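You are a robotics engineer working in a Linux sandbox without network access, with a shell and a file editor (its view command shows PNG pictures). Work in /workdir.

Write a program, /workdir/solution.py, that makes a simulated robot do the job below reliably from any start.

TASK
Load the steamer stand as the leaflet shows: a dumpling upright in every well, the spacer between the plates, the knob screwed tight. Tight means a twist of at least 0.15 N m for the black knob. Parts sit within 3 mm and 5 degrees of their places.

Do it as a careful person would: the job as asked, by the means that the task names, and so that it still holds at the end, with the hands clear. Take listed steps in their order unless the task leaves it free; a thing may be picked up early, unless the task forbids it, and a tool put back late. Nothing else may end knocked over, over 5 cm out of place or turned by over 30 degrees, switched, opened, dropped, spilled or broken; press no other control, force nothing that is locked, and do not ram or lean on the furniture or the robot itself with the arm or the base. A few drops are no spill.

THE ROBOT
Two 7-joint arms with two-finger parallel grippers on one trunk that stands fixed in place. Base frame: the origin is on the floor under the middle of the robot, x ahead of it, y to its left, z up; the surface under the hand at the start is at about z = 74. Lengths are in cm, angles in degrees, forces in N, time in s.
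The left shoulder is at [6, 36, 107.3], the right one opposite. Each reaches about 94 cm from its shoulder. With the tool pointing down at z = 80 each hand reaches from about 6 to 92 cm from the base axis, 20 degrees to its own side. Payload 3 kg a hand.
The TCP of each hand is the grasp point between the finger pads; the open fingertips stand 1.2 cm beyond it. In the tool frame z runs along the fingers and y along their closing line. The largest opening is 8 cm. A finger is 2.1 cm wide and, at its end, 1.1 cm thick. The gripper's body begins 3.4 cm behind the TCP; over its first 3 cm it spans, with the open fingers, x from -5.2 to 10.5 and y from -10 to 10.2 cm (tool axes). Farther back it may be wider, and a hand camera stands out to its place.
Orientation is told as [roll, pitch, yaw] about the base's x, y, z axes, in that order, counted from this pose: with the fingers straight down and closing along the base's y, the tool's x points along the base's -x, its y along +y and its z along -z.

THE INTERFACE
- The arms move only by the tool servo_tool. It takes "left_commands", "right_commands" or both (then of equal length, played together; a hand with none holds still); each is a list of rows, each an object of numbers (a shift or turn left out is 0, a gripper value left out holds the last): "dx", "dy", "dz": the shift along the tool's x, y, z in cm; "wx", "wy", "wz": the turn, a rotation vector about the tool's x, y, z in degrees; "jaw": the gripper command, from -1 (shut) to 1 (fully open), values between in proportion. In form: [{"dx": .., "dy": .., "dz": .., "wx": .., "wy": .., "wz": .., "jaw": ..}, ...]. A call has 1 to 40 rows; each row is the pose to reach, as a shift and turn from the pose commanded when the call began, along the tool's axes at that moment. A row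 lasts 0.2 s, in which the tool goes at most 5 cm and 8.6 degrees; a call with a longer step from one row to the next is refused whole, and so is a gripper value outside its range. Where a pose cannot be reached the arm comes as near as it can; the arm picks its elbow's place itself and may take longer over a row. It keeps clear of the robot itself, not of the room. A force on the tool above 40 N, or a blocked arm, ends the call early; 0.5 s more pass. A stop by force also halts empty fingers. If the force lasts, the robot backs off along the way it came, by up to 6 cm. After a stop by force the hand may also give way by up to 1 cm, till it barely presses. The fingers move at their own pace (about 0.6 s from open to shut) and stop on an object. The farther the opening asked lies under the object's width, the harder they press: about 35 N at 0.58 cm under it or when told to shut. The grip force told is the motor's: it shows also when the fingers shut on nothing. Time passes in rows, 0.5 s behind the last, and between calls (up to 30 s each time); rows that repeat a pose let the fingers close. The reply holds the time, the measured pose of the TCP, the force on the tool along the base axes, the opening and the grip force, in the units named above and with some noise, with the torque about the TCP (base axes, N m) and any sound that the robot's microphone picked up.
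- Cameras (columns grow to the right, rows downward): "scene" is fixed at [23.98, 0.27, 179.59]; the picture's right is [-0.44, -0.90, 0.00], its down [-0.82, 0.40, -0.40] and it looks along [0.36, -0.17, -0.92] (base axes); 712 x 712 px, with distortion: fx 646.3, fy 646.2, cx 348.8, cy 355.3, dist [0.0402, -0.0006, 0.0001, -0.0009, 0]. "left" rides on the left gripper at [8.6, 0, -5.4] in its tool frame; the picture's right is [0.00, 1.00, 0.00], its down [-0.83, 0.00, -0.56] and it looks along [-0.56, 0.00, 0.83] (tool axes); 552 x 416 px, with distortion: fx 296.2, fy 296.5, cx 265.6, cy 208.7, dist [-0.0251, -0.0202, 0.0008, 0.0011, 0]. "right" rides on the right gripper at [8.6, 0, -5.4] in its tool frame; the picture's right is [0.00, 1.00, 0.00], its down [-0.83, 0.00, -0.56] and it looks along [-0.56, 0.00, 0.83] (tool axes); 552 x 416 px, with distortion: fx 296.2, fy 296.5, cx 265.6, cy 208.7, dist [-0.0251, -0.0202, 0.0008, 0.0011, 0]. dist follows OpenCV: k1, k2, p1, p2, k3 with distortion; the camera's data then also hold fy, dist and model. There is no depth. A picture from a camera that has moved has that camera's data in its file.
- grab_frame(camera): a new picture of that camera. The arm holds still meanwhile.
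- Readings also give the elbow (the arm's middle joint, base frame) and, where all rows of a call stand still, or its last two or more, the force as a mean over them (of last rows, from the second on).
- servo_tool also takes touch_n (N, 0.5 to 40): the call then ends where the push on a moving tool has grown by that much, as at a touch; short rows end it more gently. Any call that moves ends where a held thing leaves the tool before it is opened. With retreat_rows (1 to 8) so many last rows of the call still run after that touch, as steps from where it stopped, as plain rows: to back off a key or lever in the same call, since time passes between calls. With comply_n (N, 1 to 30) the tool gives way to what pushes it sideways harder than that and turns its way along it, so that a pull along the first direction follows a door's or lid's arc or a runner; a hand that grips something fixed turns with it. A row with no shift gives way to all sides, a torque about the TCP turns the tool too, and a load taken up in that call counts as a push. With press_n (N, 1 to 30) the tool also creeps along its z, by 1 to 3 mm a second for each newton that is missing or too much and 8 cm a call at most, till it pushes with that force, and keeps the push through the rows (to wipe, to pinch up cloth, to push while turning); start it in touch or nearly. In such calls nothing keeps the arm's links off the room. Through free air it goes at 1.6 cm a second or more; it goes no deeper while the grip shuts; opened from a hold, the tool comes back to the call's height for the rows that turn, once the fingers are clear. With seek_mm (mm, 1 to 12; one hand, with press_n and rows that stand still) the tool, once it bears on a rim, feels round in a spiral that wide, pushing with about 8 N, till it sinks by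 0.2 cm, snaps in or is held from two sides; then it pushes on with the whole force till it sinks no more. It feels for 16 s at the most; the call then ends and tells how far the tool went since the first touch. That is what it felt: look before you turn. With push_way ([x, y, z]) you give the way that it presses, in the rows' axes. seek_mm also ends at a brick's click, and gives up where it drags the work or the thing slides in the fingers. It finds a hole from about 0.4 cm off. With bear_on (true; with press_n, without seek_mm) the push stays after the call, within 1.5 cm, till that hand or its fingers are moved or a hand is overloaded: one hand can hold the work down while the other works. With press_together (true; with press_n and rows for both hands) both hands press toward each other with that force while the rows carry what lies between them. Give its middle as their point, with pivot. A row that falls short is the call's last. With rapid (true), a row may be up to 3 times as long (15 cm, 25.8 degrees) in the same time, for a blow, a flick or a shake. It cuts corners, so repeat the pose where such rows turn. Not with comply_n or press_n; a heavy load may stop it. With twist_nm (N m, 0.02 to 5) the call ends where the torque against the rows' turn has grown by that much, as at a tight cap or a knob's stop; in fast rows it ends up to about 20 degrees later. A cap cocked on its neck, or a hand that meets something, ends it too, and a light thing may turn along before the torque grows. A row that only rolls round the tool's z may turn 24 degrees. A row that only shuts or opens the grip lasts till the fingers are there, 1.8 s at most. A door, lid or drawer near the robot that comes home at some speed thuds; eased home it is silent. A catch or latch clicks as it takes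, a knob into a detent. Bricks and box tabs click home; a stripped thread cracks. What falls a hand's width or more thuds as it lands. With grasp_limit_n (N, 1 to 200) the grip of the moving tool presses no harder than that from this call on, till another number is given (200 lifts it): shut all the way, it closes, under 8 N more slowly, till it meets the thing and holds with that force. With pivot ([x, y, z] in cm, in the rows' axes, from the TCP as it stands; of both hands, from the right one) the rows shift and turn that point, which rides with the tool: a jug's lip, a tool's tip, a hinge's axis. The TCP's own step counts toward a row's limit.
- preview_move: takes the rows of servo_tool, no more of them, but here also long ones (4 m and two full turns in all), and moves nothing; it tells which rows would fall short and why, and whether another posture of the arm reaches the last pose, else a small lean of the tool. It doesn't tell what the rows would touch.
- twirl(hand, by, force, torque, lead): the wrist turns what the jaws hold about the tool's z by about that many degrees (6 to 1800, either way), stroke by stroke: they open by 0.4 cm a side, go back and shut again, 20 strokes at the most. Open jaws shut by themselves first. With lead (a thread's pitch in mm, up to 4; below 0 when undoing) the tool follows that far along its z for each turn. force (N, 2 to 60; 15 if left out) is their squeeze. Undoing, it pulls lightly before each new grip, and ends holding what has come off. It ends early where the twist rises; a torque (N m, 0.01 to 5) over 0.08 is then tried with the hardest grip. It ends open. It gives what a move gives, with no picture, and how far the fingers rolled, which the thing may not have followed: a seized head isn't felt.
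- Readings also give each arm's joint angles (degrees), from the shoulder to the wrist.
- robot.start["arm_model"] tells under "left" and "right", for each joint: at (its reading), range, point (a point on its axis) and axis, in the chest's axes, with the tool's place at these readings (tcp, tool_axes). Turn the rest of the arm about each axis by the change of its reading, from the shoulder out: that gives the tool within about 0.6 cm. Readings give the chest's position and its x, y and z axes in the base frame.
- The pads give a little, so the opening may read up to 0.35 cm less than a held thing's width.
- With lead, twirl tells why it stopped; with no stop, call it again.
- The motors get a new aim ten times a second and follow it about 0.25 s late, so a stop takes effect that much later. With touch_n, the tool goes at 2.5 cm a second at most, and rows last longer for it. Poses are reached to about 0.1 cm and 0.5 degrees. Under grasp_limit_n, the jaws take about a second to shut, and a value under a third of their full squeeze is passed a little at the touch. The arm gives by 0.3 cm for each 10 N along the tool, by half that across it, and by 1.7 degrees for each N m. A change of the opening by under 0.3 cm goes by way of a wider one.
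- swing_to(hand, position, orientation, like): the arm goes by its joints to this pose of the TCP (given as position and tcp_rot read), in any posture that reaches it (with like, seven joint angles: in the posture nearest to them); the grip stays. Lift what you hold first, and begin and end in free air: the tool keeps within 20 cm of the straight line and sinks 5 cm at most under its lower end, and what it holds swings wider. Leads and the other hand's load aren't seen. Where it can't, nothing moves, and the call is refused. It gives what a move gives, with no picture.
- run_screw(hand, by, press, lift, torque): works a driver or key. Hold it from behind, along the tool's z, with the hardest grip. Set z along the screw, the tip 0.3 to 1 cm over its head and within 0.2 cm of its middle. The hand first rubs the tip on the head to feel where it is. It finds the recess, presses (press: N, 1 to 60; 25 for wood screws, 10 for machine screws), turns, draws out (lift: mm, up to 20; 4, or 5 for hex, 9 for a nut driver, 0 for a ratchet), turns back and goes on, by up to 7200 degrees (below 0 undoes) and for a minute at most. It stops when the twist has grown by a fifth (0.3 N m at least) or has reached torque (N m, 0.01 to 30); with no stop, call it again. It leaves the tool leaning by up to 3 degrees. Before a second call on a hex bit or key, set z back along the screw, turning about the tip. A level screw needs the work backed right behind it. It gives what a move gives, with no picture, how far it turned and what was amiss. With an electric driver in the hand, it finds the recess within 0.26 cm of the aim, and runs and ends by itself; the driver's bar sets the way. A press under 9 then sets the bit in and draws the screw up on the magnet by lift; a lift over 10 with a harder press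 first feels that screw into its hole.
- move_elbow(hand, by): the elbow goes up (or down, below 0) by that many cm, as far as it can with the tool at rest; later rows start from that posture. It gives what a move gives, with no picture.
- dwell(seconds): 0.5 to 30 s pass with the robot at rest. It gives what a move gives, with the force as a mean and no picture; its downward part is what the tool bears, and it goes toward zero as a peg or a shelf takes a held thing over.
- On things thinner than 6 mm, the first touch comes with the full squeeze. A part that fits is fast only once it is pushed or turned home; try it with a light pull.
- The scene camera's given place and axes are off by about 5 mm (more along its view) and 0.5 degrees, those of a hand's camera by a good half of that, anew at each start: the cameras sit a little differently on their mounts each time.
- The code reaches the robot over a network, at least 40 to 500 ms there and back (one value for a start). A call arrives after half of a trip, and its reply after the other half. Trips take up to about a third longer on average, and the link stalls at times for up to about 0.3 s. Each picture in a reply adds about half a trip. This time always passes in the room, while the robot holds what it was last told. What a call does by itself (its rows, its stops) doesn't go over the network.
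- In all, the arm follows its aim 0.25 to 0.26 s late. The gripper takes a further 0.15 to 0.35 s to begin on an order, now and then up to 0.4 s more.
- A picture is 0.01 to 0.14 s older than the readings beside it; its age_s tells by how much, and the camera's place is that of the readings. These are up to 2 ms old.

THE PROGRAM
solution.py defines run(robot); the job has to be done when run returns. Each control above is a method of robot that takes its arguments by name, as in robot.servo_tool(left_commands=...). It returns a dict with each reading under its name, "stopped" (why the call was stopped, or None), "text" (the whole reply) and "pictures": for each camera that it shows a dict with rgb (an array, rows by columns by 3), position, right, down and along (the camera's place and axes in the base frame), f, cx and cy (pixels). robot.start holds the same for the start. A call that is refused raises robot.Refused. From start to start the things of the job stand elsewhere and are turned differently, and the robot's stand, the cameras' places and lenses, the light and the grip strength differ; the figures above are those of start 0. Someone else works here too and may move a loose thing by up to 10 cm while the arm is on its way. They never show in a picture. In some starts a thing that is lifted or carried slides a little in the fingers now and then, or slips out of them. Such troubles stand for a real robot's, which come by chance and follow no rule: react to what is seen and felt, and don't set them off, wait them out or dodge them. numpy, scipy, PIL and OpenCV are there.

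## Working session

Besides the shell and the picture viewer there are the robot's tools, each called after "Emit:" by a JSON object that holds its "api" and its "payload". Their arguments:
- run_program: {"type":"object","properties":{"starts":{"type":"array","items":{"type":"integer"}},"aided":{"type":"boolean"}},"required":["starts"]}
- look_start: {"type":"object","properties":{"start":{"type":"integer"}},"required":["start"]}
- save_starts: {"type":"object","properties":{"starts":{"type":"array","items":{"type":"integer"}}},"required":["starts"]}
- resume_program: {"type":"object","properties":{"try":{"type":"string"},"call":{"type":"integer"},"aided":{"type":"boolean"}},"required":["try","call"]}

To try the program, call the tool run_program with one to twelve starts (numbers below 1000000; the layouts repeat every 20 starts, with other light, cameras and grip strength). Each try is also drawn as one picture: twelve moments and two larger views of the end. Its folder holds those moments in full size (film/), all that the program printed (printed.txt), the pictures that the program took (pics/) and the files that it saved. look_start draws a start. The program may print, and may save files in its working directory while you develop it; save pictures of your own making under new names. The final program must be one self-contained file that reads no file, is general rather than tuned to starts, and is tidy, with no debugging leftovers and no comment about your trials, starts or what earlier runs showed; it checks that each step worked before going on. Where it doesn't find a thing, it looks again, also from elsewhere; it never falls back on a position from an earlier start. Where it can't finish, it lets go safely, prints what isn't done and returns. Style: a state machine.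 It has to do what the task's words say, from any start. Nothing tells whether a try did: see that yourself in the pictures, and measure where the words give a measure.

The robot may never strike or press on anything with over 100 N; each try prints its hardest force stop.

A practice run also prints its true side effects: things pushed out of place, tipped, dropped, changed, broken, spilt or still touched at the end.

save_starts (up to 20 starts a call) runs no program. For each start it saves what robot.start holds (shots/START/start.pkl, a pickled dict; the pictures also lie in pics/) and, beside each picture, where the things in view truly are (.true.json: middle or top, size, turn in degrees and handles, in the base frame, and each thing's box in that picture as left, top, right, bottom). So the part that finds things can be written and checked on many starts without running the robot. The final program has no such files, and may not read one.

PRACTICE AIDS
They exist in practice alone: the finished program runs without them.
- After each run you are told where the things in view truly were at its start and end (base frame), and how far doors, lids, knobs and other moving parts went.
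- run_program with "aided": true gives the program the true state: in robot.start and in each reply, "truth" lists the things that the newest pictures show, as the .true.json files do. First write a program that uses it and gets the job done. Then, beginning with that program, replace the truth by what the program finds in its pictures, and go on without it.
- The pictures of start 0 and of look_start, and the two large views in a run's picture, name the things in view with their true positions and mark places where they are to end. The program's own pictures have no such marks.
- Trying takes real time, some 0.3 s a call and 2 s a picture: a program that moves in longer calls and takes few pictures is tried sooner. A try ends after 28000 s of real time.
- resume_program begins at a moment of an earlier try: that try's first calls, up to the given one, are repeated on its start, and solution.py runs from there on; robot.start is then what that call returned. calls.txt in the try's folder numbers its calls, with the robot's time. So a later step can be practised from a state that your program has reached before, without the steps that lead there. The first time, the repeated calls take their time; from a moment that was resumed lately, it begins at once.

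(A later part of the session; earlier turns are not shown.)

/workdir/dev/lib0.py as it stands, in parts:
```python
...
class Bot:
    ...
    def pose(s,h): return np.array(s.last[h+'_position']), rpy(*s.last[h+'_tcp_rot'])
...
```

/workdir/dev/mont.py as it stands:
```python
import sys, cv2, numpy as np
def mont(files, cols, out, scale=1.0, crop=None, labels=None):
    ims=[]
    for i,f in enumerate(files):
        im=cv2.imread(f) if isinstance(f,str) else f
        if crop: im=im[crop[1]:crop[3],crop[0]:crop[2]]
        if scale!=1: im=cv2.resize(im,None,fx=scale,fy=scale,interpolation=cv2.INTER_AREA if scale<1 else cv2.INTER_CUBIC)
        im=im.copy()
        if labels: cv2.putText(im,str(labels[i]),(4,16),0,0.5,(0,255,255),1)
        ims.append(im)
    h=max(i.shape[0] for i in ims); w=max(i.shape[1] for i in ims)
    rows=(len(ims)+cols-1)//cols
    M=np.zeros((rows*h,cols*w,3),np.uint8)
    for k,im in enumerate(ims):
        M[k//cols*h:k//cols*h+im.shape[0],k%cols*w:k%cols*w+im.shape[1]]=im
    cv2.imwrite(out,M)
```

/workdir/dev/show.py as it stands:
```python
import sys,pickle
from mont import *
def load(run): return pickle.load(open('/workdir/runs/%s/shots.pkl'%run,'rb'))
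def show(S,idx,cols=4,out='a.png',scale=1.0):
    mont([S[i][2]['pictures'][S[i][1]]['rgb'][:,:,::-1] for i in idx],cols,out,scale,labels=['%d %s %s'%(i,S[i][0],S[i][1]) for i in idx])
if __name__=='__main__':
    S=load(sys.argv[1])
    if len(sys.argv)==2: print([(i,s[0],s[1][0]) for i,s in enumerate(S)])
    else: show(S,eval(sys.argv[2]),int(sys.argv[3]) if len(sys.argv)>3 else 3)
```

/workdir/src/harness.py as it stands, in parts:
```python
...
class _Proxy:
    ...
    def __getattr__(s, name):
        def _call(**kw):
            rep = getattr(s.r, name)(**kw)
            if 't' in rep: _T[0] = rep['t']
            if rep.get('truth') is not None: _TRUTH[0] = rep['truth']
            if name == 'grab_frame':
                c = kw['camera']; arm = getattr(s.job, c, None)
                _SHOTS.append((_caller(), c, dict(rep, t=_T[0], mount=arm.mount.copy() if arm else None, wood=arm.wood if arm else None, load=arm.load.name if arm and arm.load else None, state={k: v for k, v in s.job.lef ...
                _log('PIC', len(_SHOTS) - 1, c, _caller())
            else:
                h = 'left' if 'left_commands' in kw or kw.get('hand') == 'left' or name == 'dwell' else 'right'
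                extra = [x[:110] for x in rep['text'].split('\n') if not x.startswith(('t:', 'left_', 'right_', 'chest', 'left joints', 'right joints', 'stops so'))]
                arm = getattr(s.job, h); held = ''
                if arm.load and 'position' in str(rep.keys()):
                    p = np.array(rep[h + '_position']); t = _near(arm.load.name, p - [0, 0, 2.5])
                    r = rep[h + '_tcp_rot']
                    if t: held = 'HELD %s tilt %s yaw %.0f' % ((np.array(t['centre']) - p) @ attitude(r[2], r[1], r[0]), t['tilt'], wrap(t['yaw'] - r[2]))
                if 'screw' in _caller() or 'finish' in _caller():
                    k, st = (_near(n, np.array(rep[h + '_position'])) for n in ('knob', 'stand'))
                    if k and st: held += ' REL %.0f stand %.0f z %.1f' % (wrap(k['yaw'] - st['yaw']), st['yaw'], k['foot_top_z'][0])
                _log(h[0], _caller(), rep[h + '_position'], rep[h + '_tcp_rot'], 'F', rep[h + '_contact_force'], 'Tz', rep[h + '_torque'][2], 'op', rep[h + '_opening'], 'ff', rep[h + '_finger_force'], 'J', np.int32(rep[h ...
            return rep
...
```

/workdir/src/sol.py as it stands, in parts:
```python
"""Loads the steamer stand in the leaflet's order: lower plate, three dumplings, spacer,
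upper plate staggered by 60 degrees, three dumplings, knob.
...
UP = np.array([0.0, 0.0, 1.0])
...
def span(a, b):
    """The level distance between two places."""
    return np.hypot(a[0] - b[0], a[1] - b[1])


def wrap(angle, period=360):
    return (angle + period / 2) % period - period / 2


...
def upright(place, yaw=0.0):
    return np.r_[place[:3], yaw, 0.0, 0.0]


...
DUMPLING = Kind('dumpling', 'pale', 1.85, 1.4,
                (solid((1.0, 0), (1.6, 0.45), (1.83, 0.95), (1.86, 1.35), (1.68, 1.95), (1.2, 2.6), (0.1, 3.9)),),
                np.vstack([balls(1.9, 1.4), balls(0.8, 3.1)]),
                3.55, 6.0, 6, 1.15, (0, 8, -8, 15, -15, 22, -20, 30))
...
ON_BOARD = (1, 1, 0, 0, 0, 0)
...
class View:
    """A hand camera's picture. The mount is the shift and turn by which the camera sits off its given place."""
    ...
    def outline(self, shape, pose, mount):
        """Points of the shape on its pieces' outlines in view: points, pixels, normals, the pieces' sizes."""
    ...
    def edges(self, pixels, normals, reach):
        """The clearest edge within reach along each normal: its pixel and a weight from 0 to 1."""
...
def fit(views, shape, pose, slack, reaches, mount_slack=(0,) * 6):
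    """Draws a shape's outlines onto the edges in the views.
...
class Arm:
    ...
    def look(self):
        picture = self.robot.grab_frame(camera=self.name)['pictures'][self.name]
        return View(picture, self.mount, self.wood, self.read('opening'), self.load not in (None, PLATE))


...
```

```bash
cd /workdir/dev && cat > t9.py <<'E'
import sys,glob,time,pickle; sys.path.insert(0,'../src')
from sol import *
from show import load
np.set_printoptions(precision=2,suppress=True,linewidth=200)
def view_of(s):
    r=s[2]; c=s[1]
    return View(r['pictures'][c], r['mount'], r['wood'], r['state'][c+'_opening'], r['load'] not in (None,'plate'))
def lying(lean):
    p=Rotation.from_euler('y',lean,degrees=True).apply(DUMPLING.shape[0]-1.4*UP)
    return (p-UP*p[:,2].min(),)
def resid(views,shape,pose):
    out=[]
    for v in views:
        scale=v.lens['f']/np.linalg.norm(pose[:3]+UP*1.4-v.place)
        pts,pix,nor,size=v.outline(shape,pose,v.mount)
        e,w=v.edges(pix,nor,np.full(len(pix),max(0.5*scale,3)))
        m=abs(((e-pix)*nor).sum(1))/scale
        out.append(np.mean(np.where(w>0.2,np.minimum(m,0.4),0.4)**2)**.5)
    return np.array(out)
if __name__=='__main__':
  L=lying(124)
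  for run in sorted(glob.glob('../runs/023_start*')):
    run=run.split('/')[-1]; S=load(run)
    for i,s in enumerate(S):
        if s[0].endswith('dumplings/fetch/take/sight/look') and i+2<len(S) and S[i+2][0].endswith('grasp/look'):
            tcp=np.array(S[i+2][2]['state'][s[1]+'_position'])
            t=min([t for t in S[i+2][2]['truth'] if 'dumpling' in t['name']],key=lambda t:span(t['centre'],tcp))
            V=[view_of(S[i+k]) for k in range(3)]
            g=upright(np.r_[tcp[:2],75.0]); t0=time.time()
            txt=''
            for vs in (V[:2],V):
                p,_,sc=fit(vs,DUMPLING.shape,g,ON_BOARD,(10,6,4,4))
                ru=resid(vs,DUMPLING.shape,p)
                best=[]
                for a in range(0,360,30):
                    q,_,sc2=fit(vs,L,upright(p,a),(1,1,0,30,0,0),(10,6,4))
                    best.append((np.sqrt(np.mean(resid(vs,L,q)**2)),q[3]))
                best.sort()
                txt+=' | up %s %.3f lie %.3f (%4.0f) %.3f (%4.0f) ratio %.2f'%(ru,np.sqrt(np.mean(ru**2)),*best[0],*[b for b in best if abs(wrap(b[1]-best[0][1]))>25][0],best[0][0]/np.sqrt(np.mean(ru**2)))
            print(run[4:],i,'tilt',t['tilt'],txt,'%.1fs'%(time.time()-t0),flush=True)
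E
python t9.py
```

```text
start1 25 tilt 0  | up [0.09 0.07] 0.082 lie 0.102 ( 166) 0.115 ( 234) ratio 1.25 | up [0.12 0.08 0.09] 0.096 lie 0.145 ( 123) 0.146 ( 271) ratio 1.51 1.6s
start1 30 tilt 0  | up [0.09 0.06] 0.079 lie 0.099 (  57) 0.108 (  29) ratio 1.25 | up [0.12 0.07 0.08] 0.092 lie 0.145 ( 137) 0.154 (  74) ratio 1.57 1.1s
start1 35 tilt 0  | up [0.05 0.05] 0.054 lie 0.067 (  21) 0.073 (  -6) ratio 1.24 | up [0.06 0.06 0.07] 0.063 lie 0.100 (  43) 0.101 ( 328) ratio 1.58 1.1s
start1 58 tilt 0  | up [0.06 0.08] 0.069 lie 0.086 ( 202) 0.087 ( 125) ratio 1.25 | up [0.09 0.09 0.06] 0.083 lie 0.120 (  90) 0.122 ( 205) ratio 1.44 1.2s
start1 63 tilt 0  | up [0.11 0.08] 0.098 lie 0.104 ( 194) 0.106 ( 126) ratio 1.06 | up [0.09 0.08 0.06] 0.080 lie 0.130 ( 195) 0.131 (  74) ratio 1.61 1.3s
start1 68 tilt 0  | up [0.06 0.07] 0.066 lie 0.091 (  67) 0.095 (   2) ratio 1.39 | up [0.12 0.1  0.07] 0.094 lie 0.136 ( -18) 0.136 (  80) ratio 1.44 1.1s
start1 74 tilt 0  | up [0.07 0.08] 0.072 lie 0.070 (  14) 0.082 (  73) ratio 0.98 | up [0.1  0.11 0.07] 0.095 lie 0.114 (  94) 0.116 (   3) ratio 1.20 1.1s
start1 80 tilt 0  | up [0.06 0.08] 0.072 lie 0.069 (  16) 0.078 (  73) ratio 0.96 | up [0.08 0.1  0.08] 0.086 lie 0.109 (  -5) 0.112 (  95) ratio 1.27 1.3s
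start1 85 tilt 124  | up [0.1  0.16] 0.133 lie 0.092 (  43) 0.095 (  69) ratio 0.69 | up [0.1  0.15 0.17] 0.142 lie 0.096 ( 309) 0.127 (   3) ratio 0.67 1.0s
start1 90 tilt 124  | up [0.1  0.16] 0.132 lie 0.090 (  42) 0.102 ( 306) ratio 0.68 | up [0.1  0.14 0.17] 0.142 lie 0.097 ( 309) 0.124 (   5) ratio 0.68 1.2s
start1 96 tilt 124  | up [0.11 0.15] 0.133 lie 0.090 (  45) 0.096 (  17) ratio 0.68 | up [0.11 0.14 0.17] 0.141 lie 0.098 ( 310) 0.119 (   5) ratio 0.69 1.3s
start10 25 tilt 0  | up [0.05 0.05] 0.052 lie 0.069 (   0) 0.074 (  39) ratio 1.34 | up [0.05 0.06 0.08] 0.061 lie 0.092 (   7) 0.093 ( 332) ratio 1.51 1.1s
start10 30 tilt 0  | up [0.05 0.06] 0.055 lie 0.074 (  23) 0.076 ( 340) ratio 1.35 | up [0.05 0.06 0.08] 0.064 lie 0.089 (  49) 0.093 ( -18) ratio 1.39 1.3s
start10 35 tilt 0  | up [0.05 0.06] 0.052 lie 0.058 (  -2) 0.066 (  40) ratio 1.11 | up [0.05 0.06 0.08] 0.062 lie 0.076 ( -20) 0.077 (  50) ratio 1.22 1.3s
start10 57 tilt 0  | up [0.05 0.07] 0.063 lie 0.087 ( -23) 0.087 (  34) ratio 1.37 | up [0.07 0.08 0.07] 0.076 lie 0.112 ( -18) 0.115 (  49) ratio 1.48 1.2s
start10 62 tilt 0  | up [0.06 0.08] 0.066 lie 0.075 (  76) 0.078 (  27) ratio 1.12 | up [0.06 0.08 0.08] 0.074 lie 0.098 (  93) 0.098 (  15) ratio 1.33 1.2s
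start10 67 tilt 0  | up [0.06 0.08] 0.070 lie 0.076 (   9) 0.081 (  70) ratio 1.09 | up [0.08 0.09 0.07] 0.079 lie 0.106 (  -6) 0.107 (  74) ratio 1.34 1.1s
start12 25 tilt 0  | up [0.06 0.06] 0.059 lie 0.080 (   2) 0.086 (  41) ratio 1.36 | up [0.06 0.06 0.08] 0.066 lie 0.103 (  29) 0.106 ( 328) ratio 1.57 1.2s
start12 34 tilt 0  | up [0.06 0.07] 0.066 lie 0.080 (   1) 0.089 ( 334) ratio 1.22 | up [0.08 0.08 0.08] 0.077 lie 0.106 (  27) 0.118 ( 310) ratio 1.38 1.2s
start12 39 tilt 0  | up [0.06 0.06] 0.063 lie 0.081 ( 291) 0.082 ( 339) ratio 1.29 | up [0.06 0.06 0.08] 0.069 lie 0.104 ( 349) 0.107 ( 284) ratio 1.50 1.1s
start12 58 tilt 0  | up [0.07 0.08] 0.076 lie 0.103 (  95) 0.103 (  23) ratio 1.35 | up [0.08 0.09 0.07] 0.079 lie 0.122 (  21) 0.123 (  80) ratio 1.55 1.2s
start12 63 tilt 0  | up [0.07 0.08] 0.075 lie 0.082 (  24) 0.084 (  95) ratio 1.10 | up [0.08 0.09 0.07] 0.081 lie 0.117 ( 102) 0.118 (  22) ratio 1.45 1.2s
start12 68 tilt 0  | up [0.06 0.08] 0.073 lie 0.093 (  59) 0.096 (  14) ratio 1.27 | up [0.11 0.1  0.08] 0.095 lie 0.126 (  80) 0.127 ( -15) ratio 1.32 1.1s
start12 73 tilt 0  | up [0.06 0.07] 0.068 lie 0.096 (  75) 0.102 (  14) ratio 1.41 | up [0.09 0.08 0.07] 0.078 lie 0.127 (  12) 0.130 (  86) ratio 1.64 1.1s
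start12 78 tilt 0  | up [0.06 0.08] 0.073 lie 0.100 (  -7) 0.106 (  66) ratio 1.36 | up [0.07 0.09 0.08] 0.078 lie 0.123 (  -9) 0.124 (  75) ratio 1.57 1.1s
start13 25 tilt 0  | up [0.05 0.06] 0.056 lie 0.073 (  12) 0.079 (  54) ratio 1.30 | up [0.05 0.06 0.08] 0.067 lie 0.095 (  55) 0.098 ( 345) ratio 1.42 1.4s
start13 30 tilt 0  | up [0.05 0.06] 0.058 lie 0.072 (  -1) 0.080 ( 321) ratio 1.24 | up [0.06 0.07 0.08] 0.068 lie 0.100 ( 330) 0.106 (  46) ratio 1.47 1.2s
start13 35 tilt 0  | up [0.06 0.06] 0.059 lie 0.083 (   3) 0.087 ( 322) ratio 1.41 | up [0.06 0.06 0.08] 0.067 lie 0.100 (  36) 0.103 ( 313) ratio 1.48 1.1s
start13 54 tilt 0  | up [0.07 0.08] 0.074 lie 0.081 (   4) 0.083 (  62) ratio 1.09 | up [0.11 0.1  0.07] 0.094 lie 0.125 ( -17) 0.128 (  45) ratio 1.33 1.2s
start13 59 tilt 0  | up [0.06 0.08] 0.072 lie 0.100 (  21) 0.104 (  80) ratio 1.39 | up [0.11 0.1  0.07] 0.096 lie 0.128 (  -1) 0.129 (  98) ratio 1.33 1.2s
start13 64 tilt 0  | up [0.06 0.08] 0.070 lie 0.092 (  69) 0.093 (  43) ratio 1.31 | up [0.1  0.1  0.08] 0.091 lie 0.122 ( -14) 0.124 (  68) ratio 1.34 1.2s
start14 25 tilt 0  | up [0.06 0.06] 0.061 lie 0.069 (  36) 0.075 (  77) ratio 1.13 | up [0.07 0.07 0.1 ] 0.082 lie 0.089 (  86) 0.098 (  10) ratio 1.08 1.6s
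start14 30 tilt 0  | up [0.06 0.07] 0.065 lie 0.069 (   3) 0.071 (  28) ratio 1.07 | up [0.07 0.08 0.1 ] 0.082 lie 0.092 (  34) 0.093 ( 333) ratio 1.11 1.1s
start14 35 tilt 0  | up [0.05 0.06] 0.057 lie 0.081 (  44) 0.086 ( 345) ratio 1.43 | up [0.06 0.07 0.09] 0.071 lie 0.106 (  54) 0.109 (  90) ratio 1.48 1.2s
start14 54 tilt 0  | up [0.07 0.08] 0.076 lie 0.087 (  66) 0.093 (   6) ratio 1.14 | up [0.1  0.1  0.09] 0.097 lie 0.115 (   4) 0.117 (  81) ratio 1.18 1.1s
start14 59 tilt 0  | up [0.07 0.08] 0.078 lie 0.089 ( 113) 0.089 (  52) ratio 1.14 | up [0.11 0.1  0.08] 0.097 lie 0.118 (  36) 0.118 ( 120) ratio 1.21 1.1s
start14 64 tilt 0  | up [0.07 0.09] 0.082 lie 0.073 (  67) 0.074 (  11) ratio 0.89 | up [0.09 0.1  0.08] 0.092 lie 0.111 (   3) 0.112 (  84) ratio 1.21 1.1s
start2 25 tilt 0  | up [0.05 0.07] 0.060 lie 0.101 (  79) 0.103 ( 324) ratio 1.68 | up [0.06 0.07 0.08] 0.071 lie 0.124 (  84) 0.130 ( 308) ratio 1.74 1.5s
start2 30 tilt 0  | up [0.06 0.06] 0.057 lie 0.086 (  35) 0.089 (   8) ratio 1.50 | up [0.06 0.06 0.09] 0.069 lie 0.105 (  58) 0.117 ( 342) ratio 1.51 1.4s
start2 35 tilt 0  | up [0.05 0.06] 0.057 lie 0.071 (  -7) 0.081 ( 315) ratio 1.25 | up [0.05 0.07 0.08] 0.066 lie 0.109 (  23) 0.113 (  81) ratio 1.65 1.2s
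start2 54 tilt 0  | up [0.05 0.09] 0.074 lie 0.155 ( 139) 0.158 ( 184) ratio 2.08 | up [0.12 0.09 0.08] 0.099 lie 0.158 (  -8) 0.167 ( 326) ratio 1.59 1.1s
start2 59 tilt 0  | up [0.06 0.08] 0.073 lie 0.082 (  80) 0.091 (  19) ratio 1.12 | up [0.1  0.1  0.07] 0.090 lie 0.122 (  96) 0.125 (  13) ratio 1.37 1.3s
start2 64 tilt 0  | up [0.07 0.08] 0.077 lie 0.109 ( 184) 0.121 ( 107) ratio 1.41 | up [0.08 0.08 0.14] 0.101 lie 0.141 ( 191) 0.149 ( 104) ratio 1.39 1.3s
start5 25 tilt 0  | up [0.05 0.06] 0.056 lie 0.064 (  54) 0.066 (  28) ratio 1.15 | up [0.05 0.06 0.07] 0.061 lie 0.087 (  99) 0.089 (  14) ratio 1.41 1.3s
start5 34 tilt 0  | up [0.05 0.06] 0.057 lie 0.069 (  52) 0.076 (  98) ratio 1.19 | up [0.06 0.06 0.07] 0.065 lie 0.102 (  89) 0.110 (  18) ratio 1.59 1.2s
start5 39 tilt 0  | up [0.05 0.05] 0.051 lie 0.073 ( -12) 0.082 ( 302) ratio 1.41 | up [0.05 0.05 0.07] 0.058 lie 0.097 (  -3) 0.100 ( 277) ratio 1.68 1.3s
start5 44 tilt 0  | up [0.05 0.05] 0.051 lie 0.061 ( 303) 0.063 ( 332) ratio 1.19 | up [0.05 0.05 0.07] 0.057 lie 0.080 ( 295) 0.081 ( 340) ratio 1.40 1.1s
start5 49 tilt 124  | up [0.1  0.13] 0.117 lie 0.092 ( 121) 0.098 (  67) ratio 0.79 | up [0.11 0.14 0.16] 0.137 lie 0.092 (  -2) 0.122 ( 112) ratio 0.67 1.1s
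start5 71 tilt 0  | up [0.06 0.08] 0.070 lie 0.085 ( 169) 0.090 ( 108) ratio 1.21 | up [0.08 0.09 0.07] 0.080 lie 0.106 ( 106) 0.107 ( 185) ratio 1.31 1.2s
start5 76 tilt 0  | up [0.06 0.08] 0.072 lie 0.071 ( 169) 0.078 ( 109) ratio 0.99 | up [0.08 0.09 0.07] 0.079 lie 0.098 ( 185) 0.101 ( 104) ratio 1.25 1.1s
start5 81 tilt 0  | up [0.06 0.08] 0.070 lie 0.077 (  76) 0.081 (  30) ratio 1.10 | up [0.08 0.09 0.07] 0.082 lie 0.114 (  94) 0.116 (  16) ratio 1.40 1.2s
start5 86 tilt 0  | up [0.09 0.08] 0.084 lie 0.085 ( 190) 0.088 ( 128) ratio 1.01 | up [0.1  0.08 0.09] 0.091 lie 0.120 (  84) 0.121 ( 200) ratio 1.32 1.1s
start5 91 tilt 0  | up [0.08 0.07] 0.076 lie 0.088 (  75) 0.091 (  17) ratio 1.16 | up [0.1  0.08 0.07] 0.085 lie 0.123 (  88) 0.125 (  -5) ratio 1.45 1.3s
start6 25 tilt 0  | up [0.05 0.06] 0.054 lie 0.071 (  26) 0.072 ( 342) ratio 1.32 | up [0.05 0.06 0.08] 0.066 lie 0.099 ( -30) 0.102 (  50) ratio 1.51 1.1s
start6 30 tilt 0  | up [0.05 0.06] 0.057 lie 0.076 (  39) 0.079 (  13) ratio 1.35 | up [0.05 0.06 0.08] 0.067 lie 0.103 (  43) 0.106 (  -1) ratio 1.55 1.2s
start6 35 tilt 124  | up [0.11 0.14] 0.128 lie 0.096 ( 286) 0.125 (  71) ratio 0.75 | up [0.12 0.14 0.18] 0.149 lie 0.096 ( 286) 0.131 (  58) ratio 0.65 1.3s
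start6 43 tilt 0  | up [0.05 0.06] 0.055 lie 0.072 (  -6) 0.074 (  20) ratio 1.32 | up [0.05 0.06 0.08] 0.062 lie 0.098 (  40) 0.102 ( -22) ratio 1.57 1.1s
start6 62 tilt 0  | up [0.06 0.08] 0.069 lie 0.096 (  66) 0.098 (   6) ratio 1.39 | up [0.11 0.09 0.08] 0.092 lie 0.129 (  85) 0.132 ( -13) ratio 1.41 1.3s
start6 67 tilt 0  | up [0.05 0.07] 0.063 lie 0.090 (  22) 0.090 (  97) ratio 1.42 | up [0.07 0.08 0.08] 0.076 lie 0.122 ( 105) 0.126 (  77) ratio 1.61 1.5s
start6 72 tilt 0  | up [0.06 0.07] 0.066 lie 0.091 (   2) 0.097 (  65) ratio 1.38 | up [0.08 0.08 0.09] 0.084 lie 0.129 (  82) 0.130 ( -17) ratio 1.53 1.0s
start7 25 tilt 0  | up [0.06 0.06] 0.061 lie 0.087 (  49) 0.090 (  21) ratio 1.42 | up [0.07 0.07 0.08] 0.072 lie 0.119 (  85) 0.119 ( 137) ratio 1.66 1.1s
start7 30 tilt 0  | up [0.05 0.06] 0.057 lie 0.075 (  41) 0.079 (  68) ratio 1.32 | up [0.06 0.06 0.08] 0.066 lie 0.108 (   3) 0.108 (  74) ratio 1.63 1.1s
start7 35 tilt 0  | up [0.05 0.06] 0.056 lie 0.076 (  17) 0.081 ( 330) ratio 1.36 | up [0.06 0.06 0.08] 0.065 lie 0.102 (  26) 0.106 (  81) ratio 1.55 1.1s
start7 59 tilt 0  | up [0.06 0.08] 0.072 lie 0.101 ( 110) 0.101 ( 169) ratio 1.40 | up [0.1  0.09 0.08] 0.092 lie 0.123 ( 190) 0.126 ( 109) ratio 1.34 1.2s
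start7 67 tilt 0  | up [0.06 0.08] 0.070 lie 0.099 (  84) 0.112 (  19) ratio 1.42 | up [0.08 0.08 0.1 ] 0.086 lie 0.126 ( 338) 0.136 ( 146) ratio 1.47 1.1s
start7 75 tilt 0  | up [0.05 0.09] 0.075 lie 0.098 ( 166) 0.102 ( 194) ratio 1.30 | up [0.13 0.1  0.1 ] 0.112 lie 0.124 ( 101) 0.127 ( 200) ratio 1.11 1.2s
start8 25 tilt 0  | up [0.05 0.06] 0.056 lie 0.069 (  54) 0.070 (  79) ratio 1.22 | up [0.05 0.06 0.09] 0.068 lie 0.085 (  36) 0.091 ( 104) ratio 1.25 1.1s
start8 30 tilt 0  | up [0.05 0.06] 0.056 lie 0.065 (   8) 0.069 ( 343) ratio 1.16 | up [0.05 0.07 0.08] 0.067 lie 0.090 (  37) 0.090 ( -26) ratio 1.34 1.1s
start8 35 tilt 0  | up [0.05 0.06] 0.057 lie 0.068 ( -13) 0.070 ( 311) ratio 1.19 | up [0.05 0.06 0.09] 0.067 lie 0.093 ( 357) 0.101 ( 288) ratio 1.38 1.1s
start8 60 tilt 0  | up [0.07 0.08] 0.073 lie 0.082 (  46) 0.089 (  -3) ratio 1.12 | up [0.08 0.08 0.09] 0.086 lie 0.119 (  75) 0.120 ( -23) ratio 1.38 1.2s
start8 65 tilt 0  | up [0.06 0.08] 0.071 lie 0.089 (  71) 0.095 (  13) ratio 1.24 | up [0.09 0.09 0.08] 0.084 lie 0.115 (   8) 0.116 (  86) ratio 1.37 1.1s
start8 70 tilt 0  | up [0.06 0.08] 0.066 lie 0.135 ( 147) 0.146 ( 174) ratio 2.03 | up [0.08 0.09 0.08] 0.081 lie 0.150 ( 337) 0.157 ( 150) ratio 1.85 1.1s
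start9 25 tilt 0  | up [0.06 0.06] 0.059 lie 0.074 ( 342) 0.077 (  45) ratio 1.26 | up [0.06 0.06 0.07] 0.064 lie 0.099 ( -25) 0.106 (  56) ratio 1.55 1.3s
start9 30 tilt 0  | up [0.06 0.06] 0.060 lie 0.082 ( 339) 0.086 (  26) ratio 1.37 | up [0.06 0.06 0.07] 0.066 lie 0.107 (  51) 0.110 ( 327) ratio 1.62 1.1s
start9 35 tilt 0  | up [0.06 0.05] 0.059 lie 0.071 (  -4) 0.076 (  23) ratio 1.22 | up [0.06 0.05 0.07] 0.061 lie 0.096 ( -17) 0.096 (  49) ratio 1.57 1.1s
start9 54 tilt 0  | up [0.05 0.08] 0.067 lie 0.102 ( 130) 0.104 ( 194) ratio 1.53 | up [0.12 0.1  0.09] 0.102 lie 0.142 ( 197) 0.147 ( 236) ratio 1.39 1.1s
start9 59 tilt 0  | up [0.07 0.08] 0.072 lie 0.097 (  36) 0.102 (  98) ratio 1.34 | up [0.11 0.09 0.06] 0.089 lie 0.124 ( 107) 0.126 (  35) ratio 1.40 1.1s
start9 64 tilt 0  | up [0.08 0.08] 0.079 lie 0.095 ( 308) 0.101 ( 267) ratio 1.20 | up [0.13 0.09 0.07] 0.100 lie 0.129 ( 193) 0.130 ( 230) ratio 1.29 1.3s
```

```bash
cd /workdir && cat > solution.py <<'E'
import numpy as np
def run(robot):
    def show(tag, r): print(tag, round(r['t'],1), r['right_position'], r['right_tcp_rot'], np.int32(r['right_joint angles']), r['right_elbow'], r['stopped'])
    N=[0,10,0,115,0,55,0]
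    for pos, rot, like in (([53.7,-22,103],[0,0,166],[136,-34,-124,133,-51,36,-114]), ([38,-43,103],[0,0,0],[60,-83,-59,154,-59,96,38]), ([64,2,103],[0,0,40],[163,-80,-91,83,-80,89,21]), ([54,-52,103],[0,0,0],[100,-70,-95,110,-70,85,10])):
        try:
            r=robot.swing_to(hand='right', position=pos, orientation=rot, like=like); show('bad', r)
            r=robot.swing_to(hand='right', position=pos, orientation=rot, like=N[:6]+[r['right_joint angles'][6]]); show('fix', r)
        except robot.Refused as e:
            print('refused', e)
            try:
                r=robot.move_elbow(hand='right', by=30); show('elbow', r)
                r=robot.swing_to(hand='right', position=pos, orientation=rot, like=N[:6]+[r['right_joint angles'][6]]); show('fix', r)
            except robot.Refused as e: print('refused', e)
    for pos in ([54,-52,103],[56,-46,103],[58,-44,103],[52,-62,103]):
        r=robot.swing_to(hand='right', position=pos, orientation=[0,0,0], like=N); show('park', r)
E
```

```text
(no output)
```

Emit:
{"api": "run_program", "payload": {"starts": [1], "aided": true}}

```text
start 1: the program ran to its end; ended at 28 s after 13 calls; force stops 0; side effects: none; picture: runs/024_start1/film.png
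truly, at the start (base frame, cm): steamer stand middle [61.0, 2.0, 81.4], turned -90.0 degrees; steamer plate middle [74.5, 19.0, 76.8], turned -90.0 degrees; rice dumpling middle [53.1, -12.2, 76.9], turned 6.0 degrees; rice dumpling middle [53.8, -21.8, 76.9], turned -133.0 degrees; rice dumpling middle [53.1, -30.9, 76.9], turned 37.0 degrees; steamer plate middle [58.0, 29.0, 76.8], turned -90.0 degrees; rice dumpling middle [65.0, -14.0, 76.9], turned -90.0 degrees; rice dumpling middle [64.7, -21.8, 76.9], turned 121.0 degrees; rice dumpling middle [65.0, -33.0, 76.9], turned -16.0 degrees; brass spacer middle [77.0, -14.0, 76.1], turned -90.0 degrees; black knob middle [77.0, 37.0, 76.4], turned -90.0 degrees; brown board middle [66.0, 2.0, 74.5], turned -90.0 degrees
truly, at the end (base frame, cm): steamer stand middle [61.0, 2.0, 81.4], turned -90.0 degrees; steamer plate middle [74.5, 19.0, 76.8], turned -90.0 degrees; rice dumpling middle [53.1, -12.2, 76.9], turned 6.0 degrees; rice dumpling middle [53.8, -21.8, 76.9], turned -133.0 degrees; rice dumpling middle [53.1, -30.9, 76.9], turned 37.0 degrees; steamer plate middle [58.0, 29.0, 76.8], turned -90.0 degrees; rice dumpling middle [65.0, -14.0, 76.9], turned -90.0 degrees; rice dumpling middle [64.7, -21.8, 76.9], turned 121.0 degrees; rice dumpling middle [65.0, -33.0, 76.9], turned -16.0 degrees; brass spacer middle [77.0, -14.0, 76.1], turned -90.0 degrees; black knob middle [77.0, 37.0, 76.4], turned -90.0 degrees; brown board middle [66.0, 2.0, 74.5], turned -90.0 degrees
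bad 3.7 [53.67, -21.94, 102.98] [0.1, -0.1, 166.3] [  99  -32  -77  129  -35   63 -123] [16.51, -49.78, 135.23] None
fix 6.9 [53.71, -21.94, 102.96] [0.1, 0.2, 166.1] [  20   -5   -3  131    0   53 -149] [10.93, -34.44, 139.55] None
bad 12.1 [38.02, -43.01, 103.06] [0.1, -0.1, -0.2] [ 58 -78 -58 154 -57  92  36] [-3.89, -65.18, 117.84] None
fix 14.8 [37.99, -43.02, 103.02] [0.1, 0.2, 0.0] [ -8 -37  -4 160  -3  57 -10] [-6.87, -34.95, 137.38] None
refused it found no way there; nothing moved
elbow 16.0 [37.99, -43.02, 103.03] [0.1, 0.1, 0.0] [ -8 -37  -4 160  -3  57  -9] [-6.93, -34.96, 137.27] None
refused it found no way there; nothing moved
bad 19.3 [54.03, -51.99, 103.02] [0.2, 0.1, -0.1] [ 76 -59 -77 125 -57  81  22] [7.57, -63.55, 125.12] None
fix 22.2 [53.99, -51.97, 102.99] [0.2, -0.1, 0.0] [  9  -5 -27 130  -2  54 -16] [11.44, -38.9, 139.38] None
park 23.5 [53.99, -51.98, 103.02] [0.1, -0.1, 0.0] [ -1  -4 -16 130  -1  54 -17] [11.28, -38.36, 139.57] None
park 24.8 [56.0, -46.0, 103.01] [0.0, -0.1, 0.1] [ -8  -3  -2 129   0  54 -11] [11.88, -37.47, 139.29] None
park 25.8 [58.0, -44.04, 103.02] [0.1, -0.1, 0.0] [ -7  -1  -1 126   0  54  -8] [13.61, -37.32, 139.08] None
park 27.9 [52.05, -61.95, 102.99] [0.1, -0.1, 0.1] [-17   0 -12 125   0  54 -29] [12.93, -39.81, 138.95] None
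```

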